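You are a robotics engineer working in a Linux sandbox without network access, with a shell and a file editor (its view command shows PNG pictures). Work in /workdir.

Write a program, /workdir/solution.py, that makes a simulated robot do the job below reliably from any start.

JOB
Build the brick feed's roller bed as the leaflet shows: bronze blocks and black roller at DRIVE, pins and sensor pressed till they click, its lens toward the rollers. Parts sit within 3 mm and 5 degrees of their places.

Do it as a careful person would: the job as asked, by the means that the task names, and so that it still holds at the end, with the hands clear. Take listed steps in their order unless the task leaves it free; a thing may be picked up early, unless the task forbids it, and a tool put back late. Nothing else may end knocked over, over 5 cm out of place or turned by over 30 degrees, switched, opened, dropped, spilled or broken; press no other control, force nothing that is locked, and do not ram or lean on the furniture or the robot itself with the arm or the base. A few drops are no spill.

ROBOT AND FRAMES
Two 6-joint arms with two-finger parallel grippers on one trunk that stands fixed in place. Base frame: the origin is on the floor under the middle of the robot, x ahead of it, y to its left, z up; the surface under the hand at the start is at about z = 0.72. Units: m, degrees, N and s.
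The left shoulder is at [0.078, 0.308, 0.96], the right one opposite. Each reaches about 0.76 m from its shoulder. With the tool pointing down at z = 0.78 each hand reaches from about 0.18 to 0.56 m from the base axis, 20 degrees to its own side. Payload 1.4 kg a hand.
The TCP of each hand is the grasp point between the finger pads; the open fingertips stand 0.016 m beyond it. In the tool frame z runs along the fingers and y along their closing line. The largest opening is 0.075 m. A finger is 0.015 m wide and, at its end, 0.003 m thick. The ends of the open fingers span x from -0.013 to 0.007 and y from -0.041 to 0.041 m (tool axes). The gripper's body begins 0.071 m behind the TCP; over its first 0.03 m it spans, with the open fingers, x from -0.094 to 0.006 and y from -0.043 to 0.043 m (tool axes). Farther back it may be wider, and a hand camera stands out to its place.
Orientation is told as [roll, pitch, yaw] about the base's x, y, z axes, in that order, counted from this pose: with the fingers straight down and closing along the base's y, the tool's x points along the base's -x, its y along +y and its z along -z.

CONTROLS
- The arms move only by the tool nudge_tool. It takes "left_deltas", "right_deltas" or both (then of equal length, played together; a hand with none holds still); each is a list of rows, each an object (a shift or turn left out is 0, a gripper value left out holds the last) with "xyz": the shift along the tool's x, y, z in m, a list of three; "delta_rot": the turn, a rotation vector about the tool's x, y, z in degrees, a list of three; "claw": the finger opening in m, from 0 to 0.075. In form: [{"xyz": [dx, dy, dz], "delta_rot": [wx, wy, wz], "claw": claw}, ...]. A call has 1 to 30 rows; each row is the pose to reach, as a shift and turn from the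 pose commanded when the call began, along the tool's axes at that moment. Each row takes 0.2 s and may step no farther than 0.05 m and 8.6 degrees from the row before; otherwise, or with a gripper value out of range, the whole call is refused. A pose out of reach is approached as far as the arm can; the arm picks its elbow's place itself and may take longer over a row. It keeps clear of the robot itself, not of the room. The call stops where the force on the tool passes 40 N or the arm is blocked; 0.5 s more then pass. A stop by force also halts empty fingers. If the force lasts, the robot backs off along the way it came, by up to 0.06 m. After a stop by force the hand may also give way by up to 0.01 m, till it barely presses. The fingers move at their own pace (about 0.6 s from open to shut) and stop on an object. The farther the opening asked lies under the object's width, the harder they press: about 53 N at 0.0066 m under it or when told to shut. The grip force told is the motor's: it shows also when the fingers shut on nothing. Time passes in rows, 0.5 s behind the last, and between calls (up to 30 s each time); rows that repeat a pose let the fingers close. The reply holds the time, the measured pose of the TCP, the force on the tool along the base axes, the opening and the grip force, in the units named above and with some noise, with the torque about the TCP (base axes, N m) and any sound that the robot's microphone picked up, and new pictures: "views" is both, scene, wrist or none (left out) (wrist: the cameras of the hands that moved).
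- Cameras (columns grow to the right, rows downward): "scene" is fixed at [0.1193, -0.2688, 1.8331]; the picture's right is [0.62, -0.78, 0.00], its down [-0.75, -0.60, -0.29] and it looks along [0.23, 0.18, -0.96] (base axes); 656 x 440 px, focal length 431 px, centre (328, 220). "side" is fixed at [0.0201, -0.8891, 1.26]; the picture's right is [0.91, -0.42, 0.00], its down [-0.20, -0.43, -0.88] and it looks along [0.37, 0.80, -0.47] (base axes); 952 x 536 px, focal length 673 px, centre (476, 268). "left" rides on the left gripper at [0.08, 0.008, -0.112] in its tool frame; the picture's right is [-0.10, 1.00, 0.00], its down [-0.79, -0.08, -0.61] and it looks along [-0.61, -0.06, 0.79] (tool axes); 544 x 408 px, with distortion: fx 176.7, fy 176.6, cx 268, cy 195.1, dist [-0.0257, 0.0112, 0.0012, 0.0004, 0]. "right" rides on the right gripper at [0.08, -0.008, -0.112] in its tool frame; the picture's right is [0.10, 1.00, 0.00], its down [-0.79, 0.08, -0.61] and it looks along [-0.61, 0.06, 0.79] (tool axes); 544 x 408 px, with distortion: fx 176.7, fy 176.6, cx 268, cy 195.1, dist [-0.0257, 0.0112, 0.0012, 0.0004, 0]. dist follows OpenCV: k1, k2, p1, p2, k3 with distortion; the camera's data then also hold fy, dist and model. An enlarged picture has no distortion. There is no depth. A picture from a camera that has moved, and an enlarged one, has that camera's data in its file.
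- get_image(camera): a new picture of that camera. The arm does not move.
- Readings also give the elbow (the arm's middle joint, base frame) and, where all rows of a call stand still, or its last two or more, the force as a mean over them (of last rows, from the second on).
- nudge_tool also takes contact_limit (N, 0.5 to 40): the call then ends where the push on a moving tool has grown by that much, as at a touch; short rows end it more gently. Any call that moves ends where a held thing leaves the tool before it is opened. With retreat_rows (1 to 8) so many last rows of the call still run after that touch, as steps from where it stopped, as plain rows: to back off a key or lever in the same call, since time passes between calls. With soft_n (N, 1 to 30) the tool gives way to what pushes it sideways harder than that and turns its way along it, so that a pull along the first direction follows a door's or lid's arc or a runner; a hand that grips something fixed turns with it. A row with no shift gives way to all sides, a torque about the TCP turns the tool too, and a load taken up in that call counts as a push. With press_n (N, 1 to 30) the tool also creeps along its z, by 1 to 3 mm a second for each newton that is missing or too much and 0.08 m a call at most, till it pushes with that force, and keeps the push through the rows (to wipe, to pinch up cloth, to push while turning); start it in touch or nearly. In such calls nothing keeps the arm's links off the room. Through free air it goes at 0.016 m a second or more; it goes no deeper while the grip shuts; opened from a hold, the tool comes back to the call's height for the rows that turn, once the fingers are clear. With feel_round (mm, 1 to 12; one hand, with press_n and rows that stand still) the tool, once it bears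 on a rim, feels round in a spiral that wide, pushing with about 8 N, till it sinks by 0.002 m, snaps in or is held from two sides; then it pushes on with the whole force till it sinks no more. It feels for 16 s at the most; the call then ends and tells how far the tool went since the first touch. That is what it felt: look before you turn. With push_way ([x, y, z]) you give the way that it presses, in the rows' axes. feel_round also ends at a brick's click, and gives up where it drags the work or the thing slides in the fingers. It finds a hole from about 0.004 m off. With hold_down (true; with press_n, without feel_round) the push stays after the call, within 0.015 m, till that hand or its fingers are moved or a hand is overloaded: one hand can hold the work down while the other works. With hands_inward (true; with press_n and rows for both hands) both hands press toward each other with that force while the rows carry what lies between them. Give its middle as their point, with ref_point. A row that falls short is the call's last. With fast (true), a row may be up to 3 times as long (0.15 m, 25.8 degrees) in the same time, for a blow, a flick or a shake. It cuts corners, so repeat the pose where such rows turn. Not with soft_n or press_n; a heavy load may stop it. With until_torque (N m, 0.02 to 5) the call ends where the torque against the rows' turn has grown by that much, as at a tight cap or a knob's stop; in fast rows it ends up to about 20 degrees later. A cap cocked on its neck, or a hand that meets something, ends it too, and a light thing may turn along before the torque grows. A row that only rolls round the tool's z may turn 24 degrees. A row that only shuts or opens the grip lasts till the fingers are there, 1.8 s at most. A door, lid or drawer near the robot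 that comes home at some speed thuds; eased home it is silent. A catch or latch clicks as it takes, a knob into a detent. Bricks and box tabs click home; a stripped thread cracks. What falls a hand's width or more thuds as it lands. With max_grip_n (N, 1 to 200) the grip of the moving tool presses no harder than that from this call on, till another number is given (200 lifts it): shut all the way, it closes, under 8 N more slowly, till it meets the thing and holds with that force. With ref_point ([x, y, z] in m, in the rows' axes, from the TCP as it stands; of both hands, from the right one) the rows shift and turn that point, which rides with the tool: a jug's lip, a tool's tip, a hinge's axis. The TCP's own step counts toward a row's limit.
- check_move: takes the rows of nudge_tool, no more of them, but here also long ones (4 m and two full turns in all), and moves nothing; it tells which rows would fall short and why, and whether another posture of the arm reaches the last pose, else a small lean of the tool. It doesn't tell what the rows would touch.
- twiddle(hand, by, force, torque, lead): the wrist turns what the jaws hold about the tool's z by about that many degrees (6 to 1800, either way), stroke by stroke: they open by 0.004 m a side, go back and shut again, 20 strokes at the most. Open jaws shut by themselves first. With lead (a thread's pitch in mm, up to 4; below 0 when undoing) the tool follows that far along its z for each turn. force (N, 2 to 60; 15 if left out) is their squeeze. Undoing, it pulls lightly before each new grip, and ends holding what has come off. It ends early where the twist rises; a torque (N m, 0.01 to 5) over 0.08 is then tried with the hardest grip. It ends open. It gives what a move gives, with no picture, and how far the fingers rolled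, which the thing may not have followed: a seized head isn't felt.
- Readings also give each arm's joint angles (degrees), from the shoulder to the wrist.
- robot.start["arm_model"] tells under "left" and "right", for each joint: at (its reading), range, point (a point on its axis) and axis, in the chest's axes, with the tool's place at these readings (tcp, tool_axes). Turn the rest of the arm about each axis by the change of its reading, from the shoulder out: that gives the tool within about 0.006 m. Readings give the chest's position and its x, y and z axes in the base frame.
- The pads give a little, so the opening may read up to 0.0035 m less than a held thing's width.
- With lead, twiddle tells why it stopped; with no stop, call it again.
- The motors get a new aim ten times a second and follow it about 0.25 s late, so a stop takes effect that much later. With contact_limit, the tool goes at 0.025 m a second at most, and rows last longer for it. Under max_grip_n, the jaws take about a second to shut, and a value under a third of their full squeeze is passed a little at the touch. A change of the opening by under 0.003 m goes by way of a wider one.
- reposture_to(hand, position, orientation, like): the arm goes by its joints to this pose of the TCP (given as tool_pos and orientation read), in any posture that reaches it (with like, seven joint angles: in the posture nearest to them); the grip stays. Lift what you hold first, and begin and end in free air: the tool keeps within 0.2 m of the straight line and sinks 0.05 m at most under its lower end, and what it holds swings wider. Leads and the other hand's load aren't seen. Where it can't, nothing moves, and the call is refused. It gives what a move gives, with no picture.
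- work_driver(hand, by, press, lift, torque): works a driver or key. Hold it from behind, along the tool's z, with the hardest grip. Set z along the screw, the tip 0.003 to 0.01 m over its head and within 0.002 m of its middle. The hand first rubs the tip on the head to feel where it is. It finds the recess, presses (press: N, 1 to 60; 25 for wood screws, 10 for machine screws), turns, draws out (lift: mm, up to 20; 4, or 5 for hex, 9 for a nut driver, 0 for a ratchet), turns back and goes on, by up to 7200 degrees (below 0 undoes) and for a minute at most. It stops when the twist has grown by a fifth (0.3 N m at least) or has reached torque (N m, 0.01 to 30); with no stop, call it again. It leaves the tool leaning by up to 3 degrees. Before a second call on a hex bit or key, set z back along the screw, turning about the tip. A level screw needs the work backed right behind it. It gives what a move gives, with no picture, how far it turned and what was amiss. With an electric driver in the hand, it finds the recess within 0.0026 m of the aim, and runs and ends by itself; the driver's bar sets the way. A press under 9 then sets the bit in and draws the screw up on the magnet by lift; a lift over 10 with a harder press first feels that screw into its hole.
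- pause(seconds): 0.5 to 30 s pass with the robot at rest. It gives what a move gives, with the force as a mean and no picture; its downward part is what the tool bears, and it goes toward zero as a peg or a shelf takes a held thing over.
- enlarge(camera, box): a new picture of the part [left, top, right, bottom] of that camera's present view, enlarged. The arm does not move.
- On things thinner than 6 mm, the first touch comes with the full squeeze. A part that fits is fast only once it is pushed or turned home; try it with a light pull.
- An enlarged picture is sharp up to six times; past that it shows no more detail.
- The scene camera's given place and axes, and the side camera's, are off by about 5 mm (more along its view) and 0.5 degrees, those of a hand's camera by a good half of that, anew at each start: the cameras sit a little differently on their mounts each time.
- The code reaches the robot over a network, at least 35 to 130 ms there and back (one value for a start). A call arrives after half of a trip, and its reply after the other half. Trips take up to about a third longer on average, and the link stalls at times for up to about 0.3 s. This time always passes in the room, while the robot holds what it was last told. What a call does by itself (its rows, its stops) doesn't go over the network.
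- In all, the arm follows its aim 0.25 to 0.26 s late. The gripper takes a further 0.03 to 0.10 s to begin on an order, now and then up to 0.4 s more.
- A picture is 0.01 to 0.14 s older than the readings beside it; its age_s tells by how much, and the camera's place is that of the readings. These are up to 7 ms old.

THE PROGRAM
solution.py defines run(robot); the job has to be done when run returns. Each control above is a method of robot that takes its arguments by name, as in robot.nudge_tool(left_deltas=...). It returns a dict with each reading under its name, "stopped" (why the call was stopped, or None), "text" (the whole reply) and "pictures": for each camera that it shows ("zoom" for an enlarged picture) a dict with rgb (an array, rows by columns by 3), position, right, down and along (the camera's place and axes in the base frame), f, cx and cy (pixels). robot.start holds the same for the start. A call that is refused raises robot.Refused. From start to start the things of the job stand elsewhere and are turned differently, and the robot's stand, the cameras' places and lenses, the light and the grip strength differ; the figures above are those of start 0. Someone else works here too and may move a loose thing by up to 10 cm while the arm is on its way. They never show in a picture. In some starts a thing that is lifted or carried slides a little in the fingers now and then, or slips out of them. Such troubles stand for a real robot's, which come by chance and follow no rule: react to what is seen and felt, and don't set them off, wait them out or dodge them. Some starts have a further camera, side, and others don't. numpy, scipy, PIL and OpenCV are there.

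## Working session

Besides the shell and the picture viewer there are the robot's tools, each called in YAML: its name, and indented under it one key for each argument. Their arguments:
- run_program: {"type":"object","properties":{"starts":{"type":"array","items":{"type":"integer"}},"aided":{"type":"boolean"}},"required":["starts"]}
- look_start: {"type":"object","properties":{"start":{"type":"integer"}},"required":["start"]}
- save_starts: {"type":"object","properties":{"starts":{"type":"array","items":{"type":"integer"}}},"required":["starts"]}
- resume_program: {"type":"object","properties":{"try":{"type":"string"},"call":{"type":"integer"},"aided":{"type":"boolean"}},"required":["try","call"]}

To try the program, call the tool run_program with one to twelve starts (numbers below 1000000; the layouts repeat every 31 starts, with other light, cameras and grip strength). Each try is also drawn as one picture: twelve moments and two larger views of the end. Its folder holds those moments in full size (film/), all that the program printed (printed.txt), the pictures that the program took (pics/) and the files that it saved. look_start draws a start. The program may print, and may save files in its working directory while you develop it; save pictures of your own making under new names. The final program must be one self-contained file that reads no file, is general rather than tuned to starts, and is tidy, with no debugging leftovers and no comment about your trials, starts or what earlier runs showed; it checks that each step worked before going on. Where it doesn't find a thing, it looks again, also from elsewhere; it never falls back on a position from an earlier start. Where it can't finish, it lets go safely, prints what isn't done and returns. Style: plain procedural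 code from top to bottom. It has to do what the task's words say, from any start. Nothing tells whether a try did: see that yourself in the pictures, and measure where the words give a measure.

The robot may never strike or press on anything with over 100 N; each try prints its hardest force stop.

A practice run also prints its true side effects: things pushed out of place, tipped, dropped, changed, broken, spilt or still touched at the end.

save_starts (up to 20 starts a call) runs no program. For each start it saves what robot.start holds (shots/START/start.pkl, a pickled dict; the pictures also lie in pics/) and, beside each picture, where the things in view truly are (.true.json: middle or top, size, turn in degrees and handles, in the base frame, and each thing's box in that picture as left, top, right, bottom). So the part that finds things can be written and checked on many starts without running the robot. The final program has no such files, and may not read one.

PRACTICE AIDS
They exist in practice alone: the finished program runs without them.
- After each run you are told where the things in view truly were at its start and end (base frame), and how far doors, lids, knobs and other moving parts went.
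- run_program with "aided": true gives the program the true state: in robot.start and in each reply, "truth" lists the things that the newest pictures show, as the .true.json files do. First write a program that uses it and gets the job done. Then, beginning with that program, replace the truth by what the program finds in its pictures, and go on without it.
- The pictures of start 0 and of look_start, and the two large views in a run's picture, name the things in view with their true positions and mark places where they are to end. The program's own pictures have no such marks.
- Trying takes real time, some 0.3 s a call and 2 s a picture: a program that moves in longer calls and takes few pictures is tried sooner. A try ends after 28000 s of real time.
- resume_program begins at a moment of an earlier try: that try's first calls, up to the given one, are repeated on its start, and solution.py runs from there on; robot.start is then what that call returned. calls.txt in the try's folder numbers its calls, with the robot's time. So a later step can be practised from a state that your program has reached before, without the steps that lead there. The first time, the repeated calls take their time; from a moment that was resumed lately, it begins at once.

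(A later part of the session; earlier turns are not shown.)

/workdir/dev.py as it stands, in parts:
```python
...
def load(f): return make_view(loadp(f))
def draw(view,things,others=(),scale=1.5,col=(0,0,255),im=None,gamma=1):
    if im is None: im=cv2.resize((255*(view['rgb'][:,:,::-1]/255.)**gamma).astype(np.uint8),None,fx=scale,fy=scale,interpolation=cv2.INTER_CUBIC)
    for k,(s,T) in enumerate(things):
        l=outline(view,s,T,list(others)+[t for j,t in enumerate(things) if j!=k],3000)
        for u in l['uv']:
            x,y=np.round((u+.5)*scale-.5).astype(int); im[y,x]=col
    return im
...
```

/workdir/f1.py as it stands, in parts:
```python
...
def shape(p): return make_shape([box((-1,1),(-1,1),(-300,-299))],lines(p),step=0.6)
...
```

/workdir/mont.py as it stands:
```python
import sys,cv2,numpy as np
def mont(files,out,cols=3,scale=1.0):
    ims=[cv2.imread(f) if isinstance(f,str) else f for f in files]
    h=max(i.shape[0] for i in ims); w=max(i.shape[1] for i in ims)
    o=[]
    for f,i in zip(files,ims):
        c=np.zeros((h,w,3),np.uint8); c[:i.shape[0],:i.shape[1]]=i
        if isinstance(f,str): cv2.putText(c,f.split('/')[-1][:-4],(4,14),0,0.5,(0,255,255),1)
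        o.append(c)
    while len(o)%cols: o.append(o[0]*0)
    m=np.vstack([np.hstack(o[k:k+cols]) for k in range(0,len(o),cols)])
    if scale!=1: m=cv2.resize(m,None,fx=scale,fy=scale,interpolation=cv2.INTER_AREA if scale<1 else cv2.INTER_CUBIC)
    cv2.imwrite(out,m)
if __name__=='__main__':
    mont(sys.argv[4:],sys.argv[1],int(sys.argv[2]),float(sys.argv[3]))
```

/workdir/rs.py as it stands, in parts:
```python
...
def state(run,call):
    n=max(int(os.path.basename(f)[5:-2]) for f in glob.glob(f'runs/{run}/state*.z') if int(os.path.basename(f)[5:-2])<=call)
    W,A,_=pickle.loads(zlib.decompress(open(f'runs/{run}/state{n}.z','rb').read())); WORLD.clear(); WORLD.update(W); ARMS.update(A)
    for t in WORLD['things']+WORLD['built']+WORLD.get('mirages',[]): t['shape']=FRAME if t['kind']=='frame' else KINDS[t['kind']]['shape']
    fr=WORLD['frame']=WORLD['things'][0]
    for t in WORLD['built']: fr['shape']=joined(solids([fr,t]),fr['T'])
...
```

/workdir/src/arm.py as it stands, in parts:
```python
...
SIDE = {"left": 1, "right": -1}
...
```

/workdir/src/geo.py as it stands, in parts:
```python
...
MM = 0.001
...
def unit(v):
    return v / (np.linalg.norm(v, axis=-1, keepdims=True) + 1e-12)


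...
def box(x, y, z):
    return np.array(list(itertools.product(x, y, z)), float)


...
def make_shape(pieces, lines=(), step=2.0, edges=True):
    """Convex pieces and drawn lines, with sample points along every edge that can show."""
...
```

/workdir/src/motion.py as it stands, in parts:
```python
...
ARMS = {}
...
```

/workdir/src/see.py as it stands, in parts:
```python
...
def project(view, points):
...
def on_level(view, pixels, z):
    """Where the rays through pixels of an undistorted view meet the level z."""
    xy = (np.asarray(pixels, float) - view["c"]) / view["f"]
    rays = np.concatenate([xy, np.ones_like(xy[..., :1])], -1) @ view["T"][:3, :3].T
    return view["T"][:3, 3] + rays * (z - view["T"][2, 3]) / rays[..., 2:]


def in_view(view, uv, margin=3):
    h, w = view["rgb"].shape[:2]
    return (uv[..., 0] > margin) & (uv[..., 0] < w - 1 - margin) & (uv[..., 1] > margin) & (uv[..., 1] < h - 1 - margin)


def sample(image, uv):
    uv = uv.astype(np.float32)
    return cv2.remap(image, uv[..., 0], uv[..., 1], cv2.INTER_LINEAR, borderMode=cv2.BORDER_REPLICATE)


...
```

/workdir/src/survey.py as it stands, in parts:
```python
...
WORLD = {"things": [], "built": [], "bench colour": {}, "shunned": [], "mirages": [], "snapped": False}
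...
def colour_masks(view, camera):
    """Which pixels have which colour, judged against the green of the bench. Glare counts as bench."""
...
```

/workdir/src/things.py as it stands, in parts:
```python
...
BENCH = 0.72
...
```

```bash
cd /workdir; cat src/hooks.py drops.py rs.py dev.py tt.sh t3.py
```

```text
# ---- development hooks (not part of the final program)
import time as _time, traceback as _tb, pickle as _pickle, os as _os
_LOG = open('log.txt', 'w', buffering=1); _N = {'call': 0, 'pic': 0, 't0': _time.time()}
np.set_printoptions(suppress=True, linewidth=220, precision=1)
def _f(x):
    if isinstance(x, np.ndarray) and x.shape == (4, 4): return str(pose_twist(x) / np.r_[[MM] * 3, [DEG] * 3])
    return '%.2f' % x if isinstance(x, (float, np.floating)) else str(x)
def log(*a): print(_N['call'], *map(_f, a), file=_LOG)
def note(what, D, T=None):
    if T is not None: R = pose(axes=T[:3, :3]); D = R @ D @ inverse(R)
    log(what, D)
class _Proxy:
    def __init__(s, r): s.r = r; s.start = r.start; s.Refused = r.Refused
    def __getattr__(s, name):
        def call(**k):
            r = getattr(s.r, name)(**k); _N['call'] += 1
            if 'truth' in r: _N['truth'] = r['truth']
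            if name != 'enlarge':
                h = k.get('hand') or ('left' if 'left_deltas' in k else 'right')
                o = {a: b for a, b in k.items() if 'deltas' not in a and a not in ('position', 'orientation', 'like', 'hand')}
                if o or r.get('stopped') or any(w in r['text'] for w in ('click', 'thud', 'crack', 'sound', 'heard')):
                    log('  >', name, h[0], o, 'F', np.array(r[h + '_force']), 'w', 1000 * r[h + '_width'], 'g', r[h + '_grip_force'], 'STOP' if r['stopped'] else '',
                        ' | '.join(l for l in r['text'].split('\n') if not l.startswith(('left_', 'right_', 'chest', 'truth', '- ', 'time', 'left joints', 'right joints')))[:420])
                _RAW.append((_N['call'], name, k, {a: b for a, b in r.items() if a not in ('pictures', 'truth')}, {g: (ARMS[g].get('aim'), ARMS[g]['droop'].copy()) for g in ARMS}))
            return r
        return call
_RAW = []
def _draw(view, shape, T, others, im, col):
    for u in outline(view, shape, T, others, 900)['uv']:
        x, y = np.round(u).astype(int); im[y, x] = col
_locate = locate
def locate(view, shape, T, spread, others=(), rounds=2):
    out = _locate(view, shape, T, spread, others, rounds)
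    if view['rgb'].shape[1] == 544 and 400 < view['rgb'].shape[0] < 415:
        name = next((k for k in KINDS if KINDS[k]['shape'] is shape), 'tips' if shape is TIPS else 'frame').split()[-1]
        im = (255 * (view['rgb'][:, :, ::-1] / 255.) ** 0.75).astype(np.uint8); _draw(view, shape, out[0], others, im, (255, 0, 255))
        _N['pic'] += 1; cv2.imwrite('o%04d_%d_%s.jpg' % (_N['call'], _N['pic'] % 10, name), im, [cv2.IMWRITE_JPEG_QUALITY, 93])
        R = pose(axes=T[:3, :3]); log('  see', name, out[2], R @ inverse(T) @ out[0] @ inverse(R))
        _SEEN.append((_N['call'], name, {k: v for k, v in view.items() if k not in ('memo', 'rgb')}, T, spread, [({k: s[k] for k in ('planes', 'first', 'middle', 'radius', 'pieces')}, t) for s, t in others if np.linalg.norm(t[:3, 3] - T[:3, 3]) < 0.22 + s['radius']], out))
    return out
_SEEN = []
def _strip(ts): return [{k: v for k, v in t.items() if k != 'shape'} for t in ts]
def checkpoint():
    W = dict(WORLD, things=_strip(WORLD['things']), built=_strip(WORLD['built']), mirages=_strip(WORLD['mirages'])); W.pop('frame'); W.pop('overview', 0)
    import zlib; open('state%d.z' % _N['call'], 'wb').write(zlib.compress(_pickle.dumps((W, {h: dict(a, lens=dict(a['lens'], memo={}, rgb=a['lens']['rgb'] * 0)) for h, a in ARMS.items()}, _N['scene'])), 1)); log('checkpoint')
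def resume():
    if not RESUME: return False
    import zlib, base64; W, A, _N['scene'] = _pickle.loads(zlib.decompress(base64.b64decode(RESUME))); WORLD.update(W); ARMS.update(A)
    for t in WORLD['things'] + WORLD['built'] + WORLD['mirages']: t['shape'] = FRAME if t['kind'] == 'frame' else KINDS[t['kind']]['shape']
    fr = WORLD['frame'] = WORLD['things'][0]; _N['proxy'].start = dict(_N['proxy'].start, pictures={'scene': _N['scene']}); _N['call'] = RESUME_CALL
    g = globals(); mg = map_ground; g['map_ground'] = lambda: 'overview' in WORLD and mg()
    for t in WORLD['built']: fr['shape'] = joined(solids([fr, t]), fr['T'])
    return True
_run = run
def run(robot):
    _N['proxy'] = _Proxy(robot)
    if not RESUME: _N['scene'] = dict(robot.start['pictures']['scene']); _N['scene']['rgb'] = _N['scene']['rgb'] * 0
    try: _run(_N['proxy'])
    except BaseException: log(_tb.format_exc()); print('crash')
    log('end', _time.time() - _N['t0']); _pickle.dump((_RAW, _SEEN, WORLD.get('frame', {}).get('T')), open('raw.pkl', 'wb'))
def dev_steps(steps): return DEV_STEPS(steps) if 'DEV_STEPS' in globals() else steps

# ---- practice only: drop carried parts now and then
import sys as _sys
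_DROP = {'block': 0.13, 'roller': 0.35, 'bar': 0.4, 'pin': 0.25, 'sensor': 0.4}
_drive = drive
def drive(robot, hand, path, claw=None, **options):
    arm = ARMS[hand]
    if arm['held'] and _sys._getframe(2).f_code.co_name == 'travel' and _sys._getframe(3).f_code.co_name == 'try_in' and len(path) > 9:
        rng = _N.setdefault('rng', np.random.default_rng(int(abs(WORLD['frame']['T'][1, 3]) * 1e7)))
        if rng.random() < _DROP[family(arm['held']['kind'])]:
            k = int(len(path) * rng.uniform(0.45, 0.95))
            _drive(robot, hand, path[:k]); log('DROP', arm['held']['kind'], inverse(WORLD['frame']['T']) @ held_pose(hand))
            _drive(robot, hand, [path[k - 1]] * 3, arm['width'] + 8); _drive(robot, hand, [raised_q(hand, 40)] if 0 else between(hand, arm['aim'], joints_to(hand, raised(true_pose(hand), 25)) + arm['droop'])); _drive(robot, hand, [arm['aim']] * 5, 0)
            raise Mishap('practice drop')
    return _drive(robot, hand, path, claw, **options)
exec(open('dev.py').read())
import zlib
def state(run,call):
    n=max(int(os.path.basename(f)[5:-2]) for f in glob.glob(f'runs/{run}/state*.z') if int(os.path.basename(f)[5:-2])<=call)
    W,A,_=pickle.loads(zlib.decompress(open(f'runs/{run}/state{n}.z','rb').read())); WORLD.clear(); WORLD.update(W); ARMS.update(A)
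    for t in WORLD['things']+WORLD['built']+WORLD.get('mirages',[]): t['shape']=FRAME if t['kind']=='frame' else KINDS[t['kind']]['shape']
    fr=WORLD['frame']=WORLD['things'][0]
    for t in WORLD['built']: fr['shape']=joined(solids([fr,t]),fr['T'])
def pics(run,a,b):
    calls=[int(l.split()[0]) for l in open(f'runs/{run}/calls.txt') if l.split()[-1]=='enlarge']
    files=sorted(glob.glob(f'runs/{run}/pics/*zoom.png'),key=lambda f:int(os.path.basename(f).split('_')[0])); assert len(calls)==len(files),(len(calls),len(files))
    return [f for c,f in zip(calls,files) if a<=c<=b]
def resurvey(run,a,b):
    v=stitch([loadp(f) for f in pics(run,a,b)]); g=globals(); g['park']=lambda *a:None; g['scene_view']=lambda r:v
    for h in SIDE: ARMS[h].update(q=PARKED,held=None)
    survey(None); return v
def around(v,p,mm=110,scale=2):
    u=project(v,np.array(p)); r=int(mm*pixels_per_mm(v,np.array(p))); im=draw(v,solids(WORLD['things'][1:]),scale=1); x,y=u.astype(int)
    return cv2.resize(im[max(y-r,0):y+r,max(x-r,0):x+r],None,fx=scale,fy=scale,interpolation=cv2.INTER_CUBIC)
def scene_calls(r,after):
    c=[int(l.split()[0]) for l in open(f'runs/{r}/calls.txt') if l.split()[-1]=='enlarge' and int(l.split()[0])>after]
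    for i in range(len(c)):
        if c[i+7]==c[i]+7:
            j=i
            while j+1<len(c) and c[j+1]==c[j]+1: j+=1
            return c[i],c[j]
def overview(r,after):
    a,b=scene_calls(r,after); return stitch([loadp(f) for f in pics(r,a,b)])
def resurvey2(run,after):
    state(run,after); g=globals(); g['park']=lambda *a:None
    for h in SIDE: ARMS[h].update(q=PARKED,held=None)
    WORLD.pop('first tint',0); v0=overview(run,0); v0['T']=WORLD['scene error']@v0['T']; bare_frame(v0); WORLD['mirages']=[]
    v=overview(run,after); g['scene_view']=lambda r:v; survey(None); return v
import json,pickle,glob,sys,time,os
for _f in ('geo','see','arm','things','survey','room','motion','scene','plan','job'):
    if os.path.exists(f'/workdir/src/{_f}.py'): exec(compile(open(f'/workdir/src/{_f}.py').read(),f'src/{_f}.py','exec'))
from mont import mont
np.set_printoptions(suppress=True,linewidth=200,precision=2)
def loadp(f):
    c=json.load(open(f[:-4]+'.json')); c['rgb']=cv2.imread(f)[:,:,::-1].copy(); return c
def load(f): return make_view(loadp(f))
def draw(view,things,others=(),scale=1.5,col=(0,0,255),im=None,gamma=1):
    if im is None: im=cv2.resize((255*(view['rgb'][:,:,::-1]/255.)**gamma).astype(np.uint8),None,fx=scale,fy=scale,interpolation=cv2.INTER_CUBIC)
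    for k,(s,T) in enumerate(things):
        l=outline(view,s,T,list(others)+[t for j,t in enumerate(things) if j!=k],3000)
        for u in l['uv']:
            x,y=np.round((u+.5)*scale-.5).astype(int); im[y,x]=col
    return im
STARTS=range(20)
def log(*a): pass
def fake(s):
    "world from the stored survey of a start"
    WORLD.clear(); WORLD.update({'bench colour':{},'built':[],'shunned':[],'mirages':[],'snapped':False})
    v=pickle.load(open(f'/tmp/sv{s}.pkl','rb')); v['T'],F,th=pickle.load(open(f'/tmp/th{s}.pkl','rb'))
    for t in th: t['shape']=KINDS[t['kind']]['shape']
    WORLD['frame']={'kind':'frame','shape':FRAME,'T':F}; WORLD['things']=[WORLD['frame']]+th
    for h in SIDE: ARMS[h]={'q':PARKED,'model':np.zeros(18),'held':None}
    tr=json.load(open(glob.glob(f'shots/{s}/pics/*scene*.true.json')[0])); tr=tr['things'] if isinstance(tr,dict) else tr
    off=np.median([min((x['T'][:3,3]-t['centre'] for x in th),key=np.linalg.norm) for t in tr],0)
    for h in SIDE: ARMS[h]['model'][15:17]=off[:2]/MM
    v.update(blind=arm_pixels(v),known=False); WORLD['overview']=v; map_ground(); return v
def hmap():
    h=obstacles()[150:900,150:1450,1]; return cv2.applyColorMap(np.clip(np.sqrt(h)*24,0,255).astype(np.uint8),cv2.COLORMAP_TURBO)[::-1,::-1]
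export OMP_NUM_THREADS=1; python t.py 0 1 2 3 4 5 6 7 8 9 > /tmp/a.txt 2>&1 & python t.py 10 11 12 13 14 15 16 17 18 19 > /tmp/b.txt 2>&1; wait; cat /tmp/a.txt /tmp/b.txt
exec(open('dev.py').read())
def lean(T): return '%d/%d'%(np.degrees(np.arccos(-T[2,2]))*np.sign(-T[2,0]+1e-6),np.degrees(np.arcsin(T[2,1])))
only=os.environ.get('ONLY','')
for s in map(int,sys.argv[1:]):
    fake(s); line='%d (%.2f,%.2f)'%(s,*WORLD['frame']['T'][:2,3]); t0=time.time()
    for name in STEPS:
        out=[]
        while open_places(name):
            places=open_places(name); t=of_kind(WORLD['things'],name)[0]; j=0
            if name[:3] in only or not only:
              try:
                t,c,to_go,rough,stops,onward=best_plan(name)
                if c>9: print(best_drag(t)); raise Mishap()
                c,h,tool,w,o=best_grasp(t,to_go,rough)
                ARMS[h].update(grip=inverse(tool)@t['T'],width=w); maps=obstacles(t)
                j=int(np.argmin([best_release(h,release_poses(name,p),maps)[1]+0.3*(p[0,3]<WORLD['frame']['T'][0,3]) for p in places]))
                out.append('%.1f%s%s(%s)'%(c,h[0],'R' if rough else 's' if len(stops) else '',lean(tool)) if c>1.7 else '.')
              except Mishap: out.append('NO(%d,%d)'%tuple(1000*t['T'][:2,3]))
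            t['T']=places[j]; fr=WORLD['frame']; fr['shape']=joined(solids([fr,t]),fr['T']); WORLD.update(things=without(WORLD['things'],t),built=WORLD['built']+[t])
        line+=' '+name[:2]+':'+''.join(out)
    print(line,'%.0fs'%(time.time()-t0),flush=True)
```

```bash
cd /workdir; ls runs | tail -40; for d in runs/017_* runs/018_* runs/019_*; do echo "== $d: $(grep -c BUILT $d/log.txt) built; $(tail -1 $d/printed.txt | cut -c1-120)"; grep -h MISHAP $d/log.txt | cut -c1-90 | awk '{$1="";print}' | sort | uniq -c | sort -rn | head -5; done
```

```text
014_start14
014_start15
014_start17
014_start18
014_start19
014_start3
014_start6
015_start1
015_start14
015_start16
015_start3
015_start6
015_start9
016_start9
017_start14
017_start17
017_start19
017_start2
017_start3
017_start6
018_start0
018_start10
018_start11
018_start12
018_start13
018_start19
018_start2
018_start4
018_start5
018_start6
018_start7
018_start8
019_start0
019_start1
019_start10
019_start15
019_start16
019_start18
019_start5
019_start9
== runs/017_start14: 19 built; The roller bed is built.
== runs/017_start17: 19 built; The roller bed is built.
== runs/017_start19: 19 built; The roller bed is built.
      7  MISHAP a pin does not go in
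      1  MISHAP stopped in row 10 (left hand): the held thing left the tool; the commanded pose
== runs/017_start2: 18 built; Not done: 1 x sensor
      5  MISHAP a sensor can't be reached
      3  MISHAP a pin does not go in
      1  MISHAP the fingers missed a pin
      1  MISHAP stopped in row 6 (right hand): the held thing left the tool; the commanded pose
      1  MISHAP stopped in row 4 (right hand): the arm was blocked; the commanded pose is now t
== runs/017_start3: 19 built; The roller bed is built.
      1  MISHAP a nylon block does not go in
== runs/017_start6: 17 built; Not done: 1 x pin, 1 x sensor
      7  MISHAP a pin does not go in
      1  MISHAP stopped in row 9 (right hand): the held thing left the tool; the commanded pose
      1  MISHAP stopped in row 19 (right hand): the held thing left the tool; the commanded pos
      1  MISHAP a pin is not where it was
      1  MISHAP a nylon block does not go in
== runs/018_start0: 7 built; 
== runs/018_start10: 0 built; 
== runs/018_start11: 7 built; Not done: 1 x nylon block, 1 x drive roller, 3 x steel roller, 2 x bar, 4 x pin, 1 x sensor
      5  MISHAP a nylon block is not where it was
      3  MISHAP a nylon block can't be reached
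      1  MISHAP the fingers missed a nylon block
      1  MISHAP stopped in row 5 (left hand): the force on the tool passed its limit at 45 N (t
      1  MISHAP it found no way there; nothing moved
== runs/018_start12: 19 built; The roller bed is built.
== runs/018_start13: 19 built; The roller bed is built.
== runs/018_start19: 19 built; The roller bed is built.
      1  MISHAP the fingers missed a pin
== runs/018_start2: 19 built; The roller bed is built.
      1  MISHAP the fingers missed a pin
      1  MISHAP a pin does not go in
== runs/018_start4: 19 built; The roller bed is built.
== runs/018_start5: 6 built; 
== runs/018_start6: 8 built; Not done: 1 x drive roller, 3 x steel roller, 2 x bar, 4 x pin, 1 x sensor
      3  MISHAP a drive roller is not where it was
      2  MISHAP a drive roller is missing
      1  MISHAP stopped in row 9 (left hand): the held thing left the tool; the commanded pose
      1  MISHAP stopped in row 25 (right hand): the held thing left the tool; the commanded pos
      1  MISHAP a nylon block is not where it was
== runs/018_start7: 19 built; The roller bed is built.
      1  MISHAP a nylon block is not where it was
== runs/018_start8: 19 built; The roller bed is built.
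      1  MISHAP stopped in row 8 (right hand): the held thing left the tool; the commanded pose
      1  MISHAP stopped in row 11 (left hand): the held thing left the tool; the commanded pose
== runs/019_start0: 6 built; Not done: 2 x nylon block, 1 x drive roller, 3 x steel roller, 2 x bar, 4 x pin, 1 x sensor
     10  MISHAP a nylon block is missing
      3  MISHAP practice drop
      3  MISHAP a nylon block can't be reached
== runs/019_start1: 11 built; Not done: 1 x steel roller, 2 x bar, 4 x pin, 1 x sensor
     11  MISHAP practice drop
== runs/019_start10: 0 built; Not done: 2 x bronze block, 6 x nylon block, 1 x drive roller, 3 x steel roller, 2 x bar, 4 x pin, 1 x sensor
      1  MISHAP practice drop
== runs/019_start15: 1 built; Not done: 1 x bronze block, 6 x nylon block, 1 x drive roller, 3 x steel roller, 2 x bar, 4 x pin, 1 x sensor
     10  MISHAP a bronze block is missing
      1  MISHAP a bronze block is not where it was
      1  MISHAP a bronze block can't be reached
== runs/019_start16: 19 built; The roller bed is built.
      1  MISHAP the fingers missed a pin
      1  MISHAP stopped in row 8 (right hand): the held thing left the tool; the commanded pose
      1  MISHAP stopped in row 6 (right hand): the held thing left the tool; the commanded pose
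      1  MISHAP practice drop
      1  MISHAP a nylon block is not where it was
== runs/019_start18: 8 built; Not done: 1 x drive roller, 3 x steel roller, 2 x bar, 4 x pin, 1 x sensor
      2  MISHAP practice drop
== runs/019_start5: 8 built; Not done: 1 x drive roller, 3 x steel roller, 2 x bar, 4 x pin, 1 x sensor
      2  MISHAP practice drop
== runs/019_start9: 8 built; Not done: 1 x drive roller, 3 x steel roller, 2 x bar, 4 x pin, 1 x sensor
      9  MISHAP a drive roller can't be reached
      2  MISHAP practice drop
```

```bash
cd /workdir; for d in runs/01[3-9]_*; do if grep -q "not where it was" $d/log.txt; then echo "== $d"; grep -E "plan|MISHAP|BUILT" $d/log.txt | grep -B2 -A4 -m1 "not where it was" | cut -c1-110; fi; done; ls runs/019_start15 | grep -v jpg | head -20
```

```text
== runs/013_start2
143 MISHAP a nylon block is not seated
171 MISHAP a nylon block is not where it was
191 MISHAP a nylon block is not where it was
265 MISHAP a steel roller is not seated
421 MISHAP a steel roller does not go in
== runs/015_start16
80 BUILT bronze block
80 plan nylon block 0 0.51 [465.2  99.1 732.9]
83 MISHAP a nylon block is not where it was
98 plan nylon block 0 0.36 [399.7  83.9 732.9]
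127 BUILT nylon block
127 plan nylon block 0 0.60 [531.6  97.1 732.8]
153 BUILT nylon block
== runs/015_start6
532 BUILT steel roller
532 plan steel roller 0 0.18 [ 598.8 -312.9  742.9]
535 MISHAP a steel roller is not where it was
551 plan steel roller 0 4.82 [ 665.8 -312.5  742.2]
551 plan steel roller 1 4.82 [ 665.8 -312.5  742.2]
551 plan steel roller 2 4.82 [ 665.8 -312.5  742.2]
570 plan steel roller 0 0.08 [350.  -57.5 738. ]
== runs/017_start6
710 MISHAP stopped in row 19 (right hand): the held thing left the tool; the commanded pose is now the measure
726 plan pin 0 0.49 [ 356.9 -159.2  727.9]
729 MISHAP a pin is not where it was
745 plan pin 0 0.40 [384.4 -81.2 727.8]
791 BUILT pin
791 plan pin 0 0.50 [421.6  86.5 727.8]
821 BUILT pin
== runs/018_start11
255 plan nylon block 1 inf [777.5 202.9 732.7]
255 plan nylon block 2 4.67 [777.5 202.9 732.7]
261 MISHAP a nylon block is not where it was
281 plan nylon block 0 inf [427.6 117.4 732.7]
281 plan nylon block 1 inf [427.6 117.4 732.7]
281 plan nylon block 2 3.56 [427.6 117.4 732.7]
285 MISHAP a nylon block is not where it was
== runs/018_start6
154 MISHAP stopped in row 9 (left hand): the held thing left the tool; the commanded pose is now the measured 
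169 plan nylon block 0 0.76 [425.3 225.7 732.7]
173 MISHAP a nylon block is not where it was
190 plan nylon block 0 0.39 [344.1 190.3 732.6]
224 BUILT nylon block
224 plan nylon block 0 0.77 [610.4 309.1 732.7]
254 BUILT nylon block
== runs/018_start7
109 BUILT nylon block
109 plan nylon block 0 0.27 [354.   76.9 732.9]
112 MISHAP a nylon block is not where it was
130 plan nylon block 0 0.31 [428.3  78.6 732.8]
163 BUILT nylon block
163 plan nylon block 0 0.37 [417.9 136.3 732.8]
193 BUILT nylon block
== runs/019_start15
55 BUILT bronze block
55 plan bronze block 0 0.68 [248.3 147.2 732.5]
58 MISHAP a bronze block is not where it was
101 MISHAP a bronze block is missing
136 MISHAP a bronze block is missing
171 MISHAP a bronze block is missing
206 MISHAP a bronze block is missing
== runs/019_start16
132 BUILT nylon block
132 plan nylon block 0 0.73 [592.4  45.3 732.8]
145 MISHAP a nylon block is not where it was
160 plan nylon block 0 0.69 [580.2  97.  732.8]
189 BUILT nylon block
189 plan nylon block 0 1.90 [571.  222.4 732.8]
189 plan nylon block 1 1.32 [571.  222.4 732.8]
calls.txt
film
film.png
log.txt
pics
printed.txt
raw.pkl
solution.py
state55.zgrep: runs/016_start9/log.txt: No such file or directory
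```

```bash
cd /workdir; sed -n '/^55 /,/^60 /p' runs/019_start15/log.txt | cut -c1-220 | head -30; cat runs/019_start15/printed.txt | head -5; python - <<'E'
import json,glob
t=json.load(open(glob.glob('shots/15/pics/*scene*.true.json')[0])); t=t['things'] if isinstance(t,dict) else t
for x in t: print({k:v for k,v in x.items() if k in('name','centre')})
E
sed -n '/^255 /,/^262 /p' runs/018_start11/log.txt | cut -c1-220 | head -30
```

```text
55   see block 0.89 [-0.3 -0.9 -2.9  0.7  0.2  0.1]
55   see block 0.90 [ -1.1  -0.3 -12.6   0.4   2.1   0.5]
55 seat [-0.3 -0.9 -1.9  0.7  0.2  0.1]
55 gap 1.05 False
55 gap 1.05 False
55 BUILT bronze block
55 checkpoint
55 plan bronze block 0 0.68 [248.3 147.2 732.5]
57   see block 0.00 [-0.  0.  0. -0.  0. -0.]
58 MISHAP a bronze block is not where it was
60   > nudge_tool l {'max_grip_n': 200} F [ 0.9 -0.1 -0.4] w 40.80 g 0.10  
Trying again: a bronze block is not where it was
Trying again: a bronze block is missing
Trying again: a bronze block is missing
Trying again: a bronze block is missing
Trying again: a bronze block is missing
{'name': 'bronze bearing block', 'centre': [0.225, 0.147, 0.733]}
{'name': 'bronze bearing block', 'centre': [0.354, 0.223, 0.733]}
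{'name': 'nylon bearing block', 'centre': [0.573, 0.214, 0.733]}
{'name': 'nylon bearing block', 'centre': [0.44, 0.206, 0.733]}
{'name': 'nylon bearing block', 'centre': [0.65, 0.33, 0.733]}
{'name': 'nylon bearing block', 'centre': [0.529, 0.199, 0.733]}
{'name': 'nylon bearing block', 'centre': [0.588, 0.271, 0.733]}
{'name': 'nylon bearing block', 'centre': [0.654, 0.235, 0.733]}
{'name': 'drive roller', 'centre': [0.411, -0.331, 0.74]}
{'name': 'steel roller', 'centre': [0.478, -0.325, 0.74]}
{'name': 'steel roller', 'centre': [0.543, -0.325, 0.74]}
{'name': 'steel roller', 'centre': [0.61, -0.325, 0.74]}
{'name': 'keeper bar', 'centre': [0.516, 0.154, 0.733]}
{'name': 'keeper bar', 'centre': [0.51, 0.109, 0.733]}
{'name': 'lock pin', 'centre': [0.233, -0.001, 0.728]}
{'name': 'lock pin', 'centre': [0.428, 0.057, 0.728]}
255   see block 0.95 [ 0.1  0.2 -1.1  0.  -0.1  0. ]
255   see block 0.95 [ -0.8  -1.  -18.6   0.    2.    0.4]
255 seat [ 0.1  0.2 -0.1  0.  -0.1  0. ]
255 gap 0.19 False
255 gap 0.19 False
255 BUILT nylon block
255 checkpoint
255 plan nylon block 0 inf [777.5 202.9 732.7]
255 plan nylon block 1 inf [777.5 202.9 732.7]
255 plan nylon block 2 4.67 [777.5 202.9 732.7]
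260   see block 0.36 [10.7  1.1 11.8  0.   0.8  4.6]
261 MISHAP a nylon block is not where it was
263   > nudge_tool l {'max_grip_n': 200} F [-2.3 -0.1  0.8] w 61.10 g 0.00  
264   > nudge_tool l {'contact_limit': 30} F [-1.5  0.2 -0.2] w 61.10 g 0.10  
281 plan nylon block 0 inf [427.6 117.4 732.7]
281 plan nylon block 1 inf [427.6 117.4 732.7]
281 plan nylon block 2 3.56 [427.6 117.4 732.7]
284   see block 0.49 [-0.8  0.1 -2.1  1.3  0.3 -1.3]
285 MISHAP a nylon block is not where it was
287   > nudge_tool l {'max_grip_n': 200} F [-1.3 -0.1  0.5] w 46.50 g 0.10  
288   > nudge_tool l {'contact_limit': 30} F [ 0.3 -0.1 -0.9] w 46.50 g 0.20  
313 plan nylon block 0 inf [462.3  60.5 757. ]
313 plan nylon block 1 inf [462.3  60.5 757. ]
313 plan nylon block 2 4.36 [462.3  60.5 757. ]
315   see block 0.59 [-11.9 -10.2  -3.5   2.6  25.7  10. ]
316 checkpoint
316 plan nylon block 0 inf [ 729.  -140.2  728.8]
316 plan nylon block 1 inf [ 729.  -140.2  728.8]
316 plan nylon block 2 inf [ 729.  -140.2  728.8]
316 MISHAP a nylon block can't be reached
```

```bash
cd /workdir; export OMP_NUM_THREADS=1; cat > x.py <<'E'
exec(open('dev.py').read())
v=load('start0/pics/000_side.png'); v2=load('start0/pics/000_scene.png')
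def B(x,y,z): return make_shape([box(x,y,z)],step=6)
ims=[]
for w in (v,v2):
    im=draw(w,[(B((-200,180),(-420,420),(820,865)),np.eye(4))],scale=1.5)
    im=draw(w,[(B((880,881),(-600,600),(720,900)),np.eye(4))],scale=1.5,im=im,col=(255,0,0))
    ims.append(im)
W=max(i.shape[1] for i in ims)
cv2.imwrite('x.png',np.vstack([np.pad(i,((0,0),(0,W-i.shape[1]),(0,0))) for i in ims]))
E
python x.py
```

```text
(no output)
```

View /workdir/x.png

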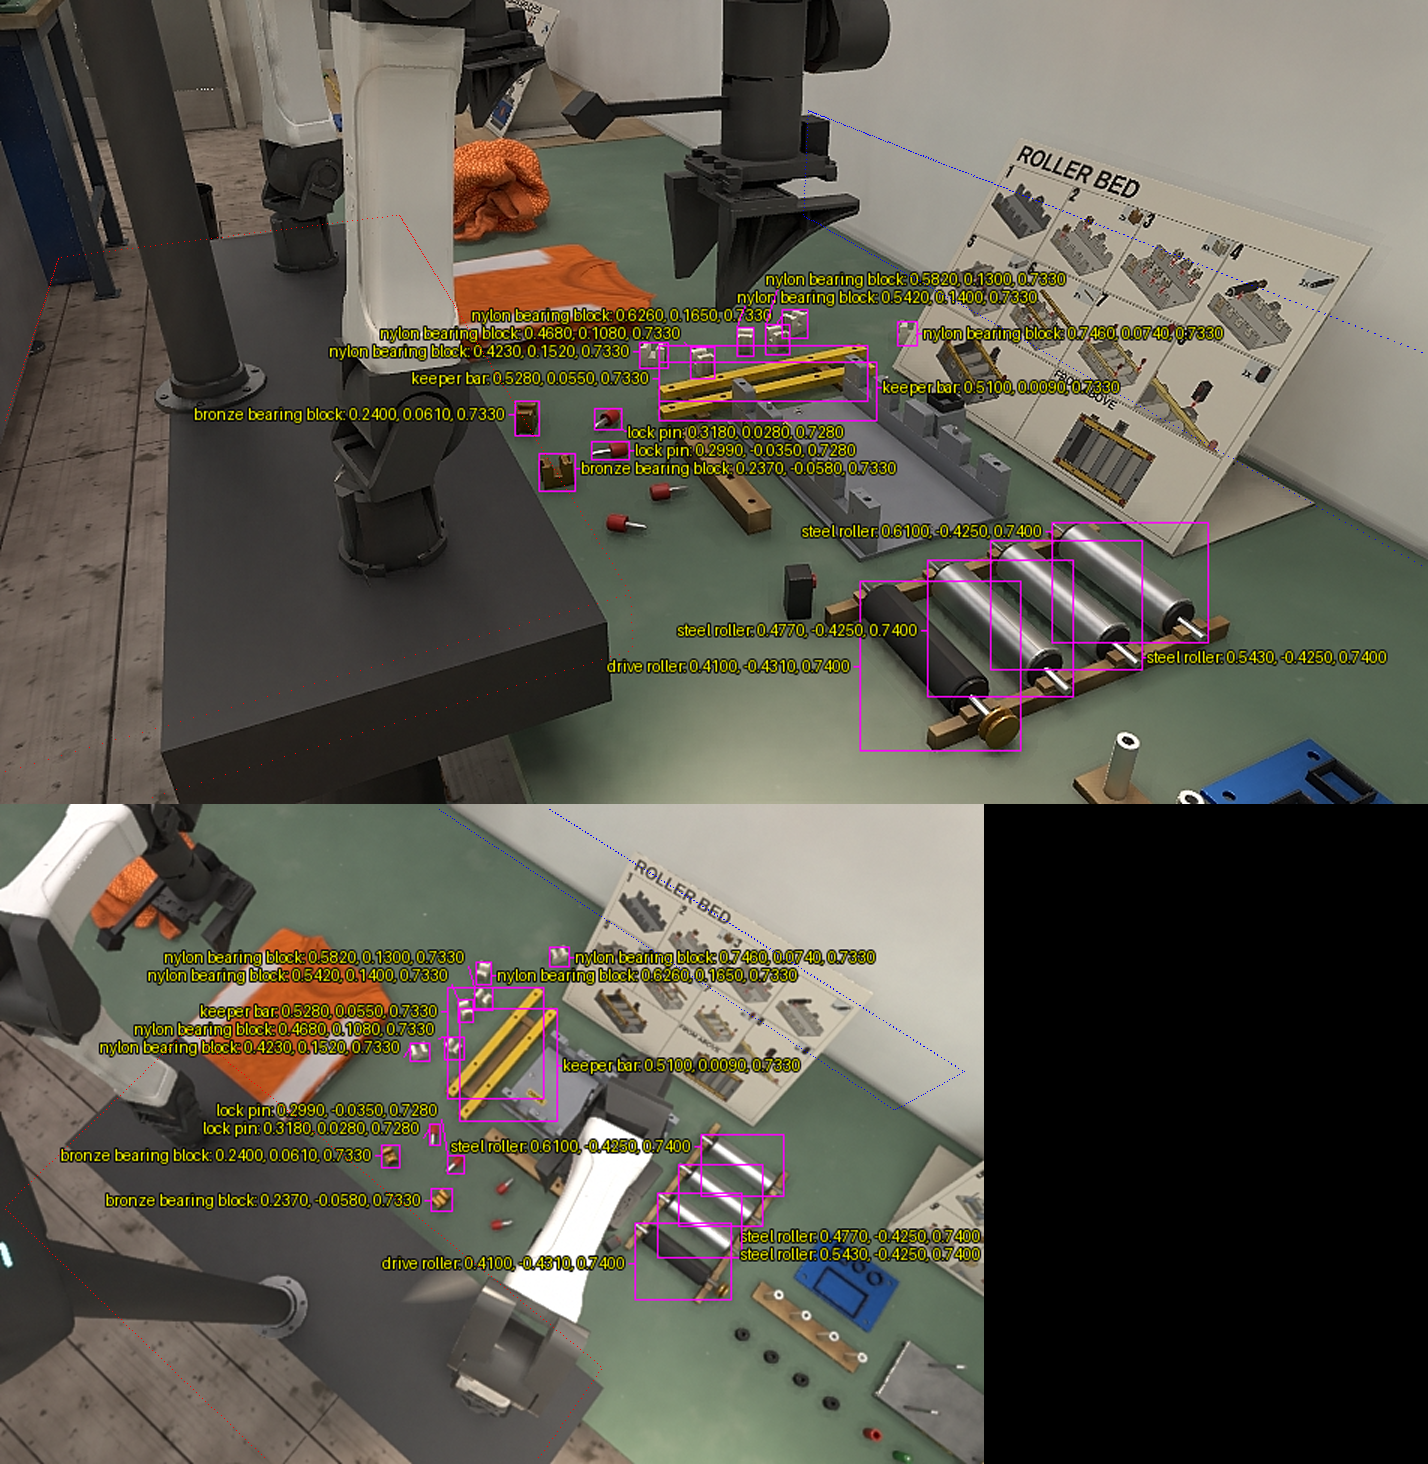

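```bash
cd /workdir; export OMP_NUM_THREADS=1; cat > x.py <<'E'
exec(open('dev.py').read())
v=load('start0/pics/000_side.png'); v2=load('start0/pics/000_scene.png')
def ray(w,u):
    xy=(np.array(u,float)/1.5-0.5-w['c'])/w['f']; return w['T'][:3,3],unit(w['T'][:3,:3]@np.r_[xy,1])
def tri(*rs):
    A=sum(np.eye(3)-np.outer(d,d) for o,d in rs); b=sum((np.eye(3)-np.outer(d,d))@o for o,d in rs); return np.linalg.solve(A,b)
np.set_printoptions(precision=3)
p=tri(ray(v,(607,622)),ray(v2,(603,1385-804))); print('front right top',p)
o,d=ray(v,(612,700)); print('bottom',o+d*(p[1]-o[1])/d[1])
o,d=ray(v,(161,753)); print('rear top',o+d*(p[1]-o[1])/d[1])
for u in [(160,1040-804),(300,1145-804),(450,1265-804)]: print('front edge',on_level(v2,np.array(u)/1.5,p[2]))
for u in [(445,6),(600,108),(980,340)]: print('wall',on_level(v2,np.array(u)/1.5,BENCH))
print('bench front',on_level(v,np.array((508,737))/1.5,BENCH),on_level(v,np.array((540,800))/1.5,BENCH))
E
python x.py; python - <<'E'
import cv2,glob,numpy as np
ims=[cv2.imread(glob.glob(f'/workdir/shots/{s}/pics/*scene.png')[0]) for s in (1,3,4,8,11,15)]
cv2.imwrite('/workdir/x.png',np.vstack([np.hstack(ims[i:i+2]) for i in (0,2,4)]))
E
```

```text
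front right top [ 0.161 -0.434  0.861]
bottom [ 0.16  -0.434  0.798]
rear top [-0.08  -0.434  0.861]
front edge [0.138 0.444 0.861]
front edge [0.151 0.139 0.861]
front edge [ 0.155 -0.162  0.861]
wall [0.887 0.47  0.72 ]
wall [0.886 0.064 0.72 ]
wall [ 0.917 -0.752  0.72 ]
bench front [ 0.105 -0.361  0.72 ] [ 0.11  -0.423  0.72 ]
```

View /workdir/x.png

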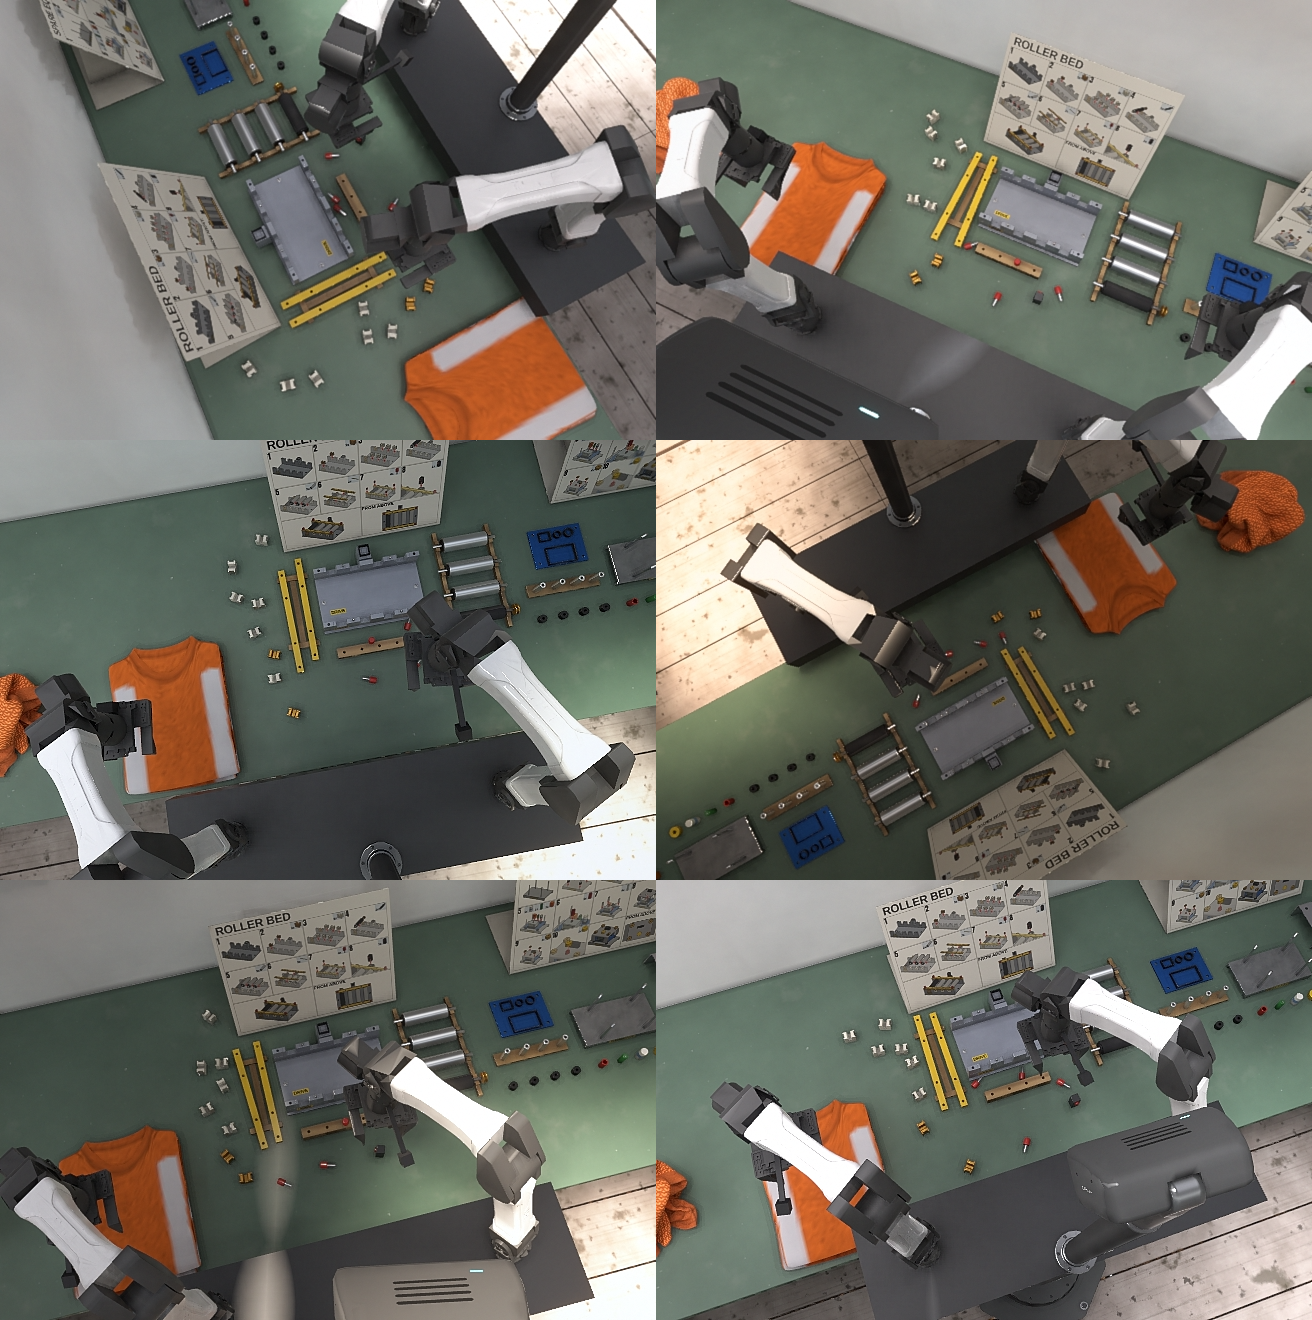

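```bash
cd /workdir; export OMP_NUM_THREADS=1; cat t.py; cat > x.py <<'E'
exec(open('rs.py').read())
def truth(s):
    tr=json.load(open(glob.glob(f'shots/{s}/pics/*scene*.true.json')[0])); return tr['things'] if isinstance(tr,dict) else tr
for r in sorted(glob.glob('runs/01[89]_*')):
    r=os.path.basename(r); s=int(r.split('start')[1])
    fs=sorted(int(os.path.basename(f)[5:-2]) for f in glob.glob(f'runs/{r}/state*.z'))
    if not fs: continue
    state(r,fs[0]); th=WORLD['things'][1:]
    off=np.median([min((x['T'][:3,3]-t['centre'] for x in th),key=np.linalg.norm) for t in truth(s)],0)/MM
    m0=[ARMS[h]['model'][15:] for h in SIDE]; state(r,fs[-1])
    print(r,off.round(0),[m.round(0) for m in m0],[ARMS[h]['model'][15:].round(0) for h in SIDE])
for s in range(20):
    WORLD['bench colour']={}; v=load(glob.glob(f'shots/{s}/pics/*scene.png')[0]); m=colour_masks(v,'scene')['bench']
    g=np.stack(np.meshgrid(np.arange(.7,1.05,.002),np.arange(-.6,.7,.1),[BENCH]),-1)[:,:,0]; uv=project(v,g); b=sample(m.astype(np.uint8),uv)*in_view(v,uv)
    print(s,[int(1000*g[i,np.flatnonzero(b[i])[-1],0]) if b[i].any() else 0 for i in range(len(g))])
E
python x.py
```

```text
exec(open('dev.py').read())
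ims=[]
for s in map(int,sys.argv[1:]):
    WORLD['bench colour']={}
    v=pickle.load(open(f'/tmp/sv{s}.pkl','rb')); t0=time.time()
    tr=json.load(open(glob.glob(f'shots/{s}/pics/*scene*.true.json')[0])); tr=tr['things'] if isinstance(tr,dict) else tr
    m=colour_masks(v,'scene'); T=find_frame(v,m); F=pose((*T[:2,3],BENCH))@turn(EZ,np.arctan2(T[1,0],T[0,0])/DEG); v['T']=F@inverse(T)@v['T']; t1=time.time()
    for h in SIDE: ARMS[h]={'q':PARKED,'model':np.zeros(18),'held':None}
    blind=arm_pixels(v); fr={'kind':'frame','shape':FRAME,'T':F}; WORLD['frame']=fr; WORLD['placed']=[]
    th=find_things(v,'scene',{k:KINDS[k]['count'] for k in KINDS},[fr],blind|silhouette(v,solids([fr]),2))
    off=np.median([min((x['T'][:3,3]-t['centre'] for x in th),key=np.linalg.norm) for t in tr],0)*(1,1,0); er=[]
    for t in tr:
        if 'pin' in t['name']: continue
        b=min(th,key=lambda x:np.linalg.norm(x['T'][:3,3]-off-t['centre'])); er.append(np.abs(b['T'][:3,3]-off-t['centre']).max()/MM)
        if b['T'][2,2]<0.9 and 'roller' not in t['name']: er[-1]=-99
    print(s,'%.0fs'%(time.time()-t1),len(th),'doubt',sum(np.any(t['doubt']) for t in th),' '.join('%s%d'%(t['kind'][0],100*t['sure']) for t in th if t['sure']<1.12),'err',[int(e) for e in er if abs(e)>6.5 or 0],'holder',(carry(inverse(F),next((t for t in th if t['kind']=='holder'),fr)['T'][:3,3])/MM).astype(int),[(int(np.degrees(np.arccos(t['T'][2,2]))),int((t['T'][2,3]-BENCH)/MM)) for t in th if t['kind']=='sensor' or t['kind']=='pin' and abs(t['T'][2,2])>.1])
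    pickle.dump((v['T'],F,[{k:x for k,x in t.items() if k!='shape'} for t in th]),open(f'/tmp/th{s}.pkl','wb'))
    im=draw(v,solids(th),solids([fr]),1,(255,0,255)); p,c=large_areas(v,m,blind); im[p|c|blind,0]=255; im[m['bench'],1]//=2
    g=np.stack(np.meshgrid(np.arange(0.46,-0.46,-0.001),np.arange(0.82,0.16,-0.001)),-1)[...,::-1]
    cv2.imwrite(f'/tmp/ov{s}.png',sample(im,project(v,np.dstack([g,np.full(g.shape[:2],0.72)]))))
018_start0 [-1. -6. -0.] [array([0., 0., 0.]), array([ 8., -4.,  3.])] [array([-23.,  -1.,   6.]), array([ 6., -4., -2.])]
018_start11 [-15.  -8.  -0.] [array([-3., -9., -0.]), array([0., 0., 0.])] [array([-3., -7., -2.]), array([ -4., -12.,  -2.])]
018_start12 [ -5. -11.  -0.] [array([-16., -10.,   4.]), array([0., 0., 0.])] [array([-16.,  -9.,   3.]), array([-5., -8.,  2.])]
018_start13 [ -3. -12.  -0.] [array([0., 0., 0.]), array([ 13., -14.,   0.])] [array([ -8., -14.,   2.]), array([ 10., -12.,  -2.])]
018_start19 [ 9. 14. -0.] [array([19., 19.,  4.]), array([0., 0., 0.])] [array([20., 20.,  1.]), array([ 2., 20.,  1.])]
018_start2 [ 2.  9. -0.] [array([5., 8., 5.]), array([0., 0., 0.])] [array([ 6.,  7., -0.]), array([18.,  6.,  1.])]
018_start4 [-9. -8. -0.] [array([0., 0., 0.]), array([ -6., -11.,   3.])] [array([ -2., -10.,   4.]), array([ -5., -10.,   2.])]
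018_start5 [-4. -8. -0.] [array([0., 0., 0.]), array([ 4., -4.,  2.])] [array([0., 0., 0.]), array([ 4., -3., -2.])]
018_start6 [ 2. 12. -0.] [array([-1.,  7.,  3.]), array([0., 0., 0.])] [array([-1.,  6.,  2.]), array([17.,  8.,  1.])]
018_start7 [ 2.  9. -0.] [array([0., 0., 0.]), array([-3.,  8.,  3.])] [array([-6., 10.,  2.]), array([-2.,  9.,  1.])]
018_start8 [10. -7. -0.] [array([0., 0., 0.]), array([ 8., -3.,  1.])] [array([11., -7., -0.]), array([ 9., -2.,  2.])]
019_start0 [-0. -6. -0.] [array([0., 0., 0.]), array([ 9., -3.,  2.])] [array([-21.,  -1.,   5.]), array([ 6., -3., -2.])]
019_start1 [-2. -5. -0.] [array([-4., -6.,  4.]), array([0., 0., 0.])] [array([-1., -4.,  3.]), array([11., -2., -2.])]
019_start10 [-6. -0. -0.] [array([0., 0., 0.]), array([11., -1., -6.])] [array([-16.,  -1.,   3.]), array([11.,  0., -6.])]
019_start15 [23.  1. -0.] [array([31., -2., -0.]), array([0., 0., 0.])] [array([31., -2., -0.]), array([0., 0., 0.])]
019_start16 [ -8. -11.  -0.] [array([0., 0., 0.]), array([-15., -13.,   4.])] [array([-12., -13.,   5.]), array([-14., -11.,   0.])]
019_start18 [-16.   7.  -0.] [array([-11.,   3.,   1.]), array([0., 0., 0.])] [array([-11.,   5.,  -1.]), array([-19.,  13.,   0.])]
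019_start5 [-4. -8. -0.] [array([0., 0., 0.]), array([ 2., -6.,  0.])] [array([  8., -10.,   5.]), array([ 4., -4., -2.])]
019_start9 [ 5. -0. -0.] [array([ 9., -4.,  1.]), array([0., 0., 0.])] [array([11., -4., -1.]), array([ 2., -4.,  3.])]
0 [894, 894, 0, 0, 0, 0, 0, 896, 894, 896, 896, 866, 786]
1 [896, 894, 894, 782, 0, 0, 0, 0, 892, 894, 768, 0, 0]
2 [946, 946, 946, 872, 728, 726, 726, 724, 944, 948, 946, 922, 844]
3 [892, 892, 892, 892, 0, 0, 0, 0, 858, 898, 898, 898, 898]
4 [904, 922, 890, 716, 714, 714, 714, 934, 932, 934, 932, 932, 934]
5 [940, 942, 940, 714, 718, 720, 722, 724, 944, 946, 0, 0, 0]
6 [958, 958, 958, 740, 724, 726, 724, 722, 954, 952, 952, 950, 950]
7 [886, 892, 712, 0, 0, 0, 0, 902, 904, 904, 906, 906, 908]
8 [0, 752, 808, 0, 0, 0, 0, 882, 900, 900, 900, 900, 900]
9 [892, 892, 828, 0, 0, 0, 0, 890, 892, 890, 890, 888, 890]
10 [868, 882, 884, 0, 0, 0, 0, 0, 886, 886, 886, 886, 886]
11 [930, 928, 930, 802, 710, 710, 708, 708, 926, 922, 922, 922, 920]
12 [942, 942, 940, 722, 724, 724, 726, 726, 940, 938, 942, 940, 836]
13 [898, 896, 0, 0, 0, 0, 0, 888, 888, 886, 884, 884, 812]
14 [0, 900, 902, 902, 0, 0, 0, 0, 746, 902, 904, 902, 902]
15 [708, 920, 926, 854, 708, 706, 702, 700, 928, 928, 928, 930, 928]
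16 [884, 0, 0, 0, 0, 0, 884, 886, 886, 886, 888, 886, 886]
17 [892, 892, 892, 0, 0, 0, 0, 0, 890, 890, 890, 888, 890]
18 [0, 732, 858, 778, 0, 0, 0, 0, 880, 880, 882, 880, 882]
19 [900, 902, 904, 904, 716, 0, 0, 0, 0, 908, 910, 0, 0]
```

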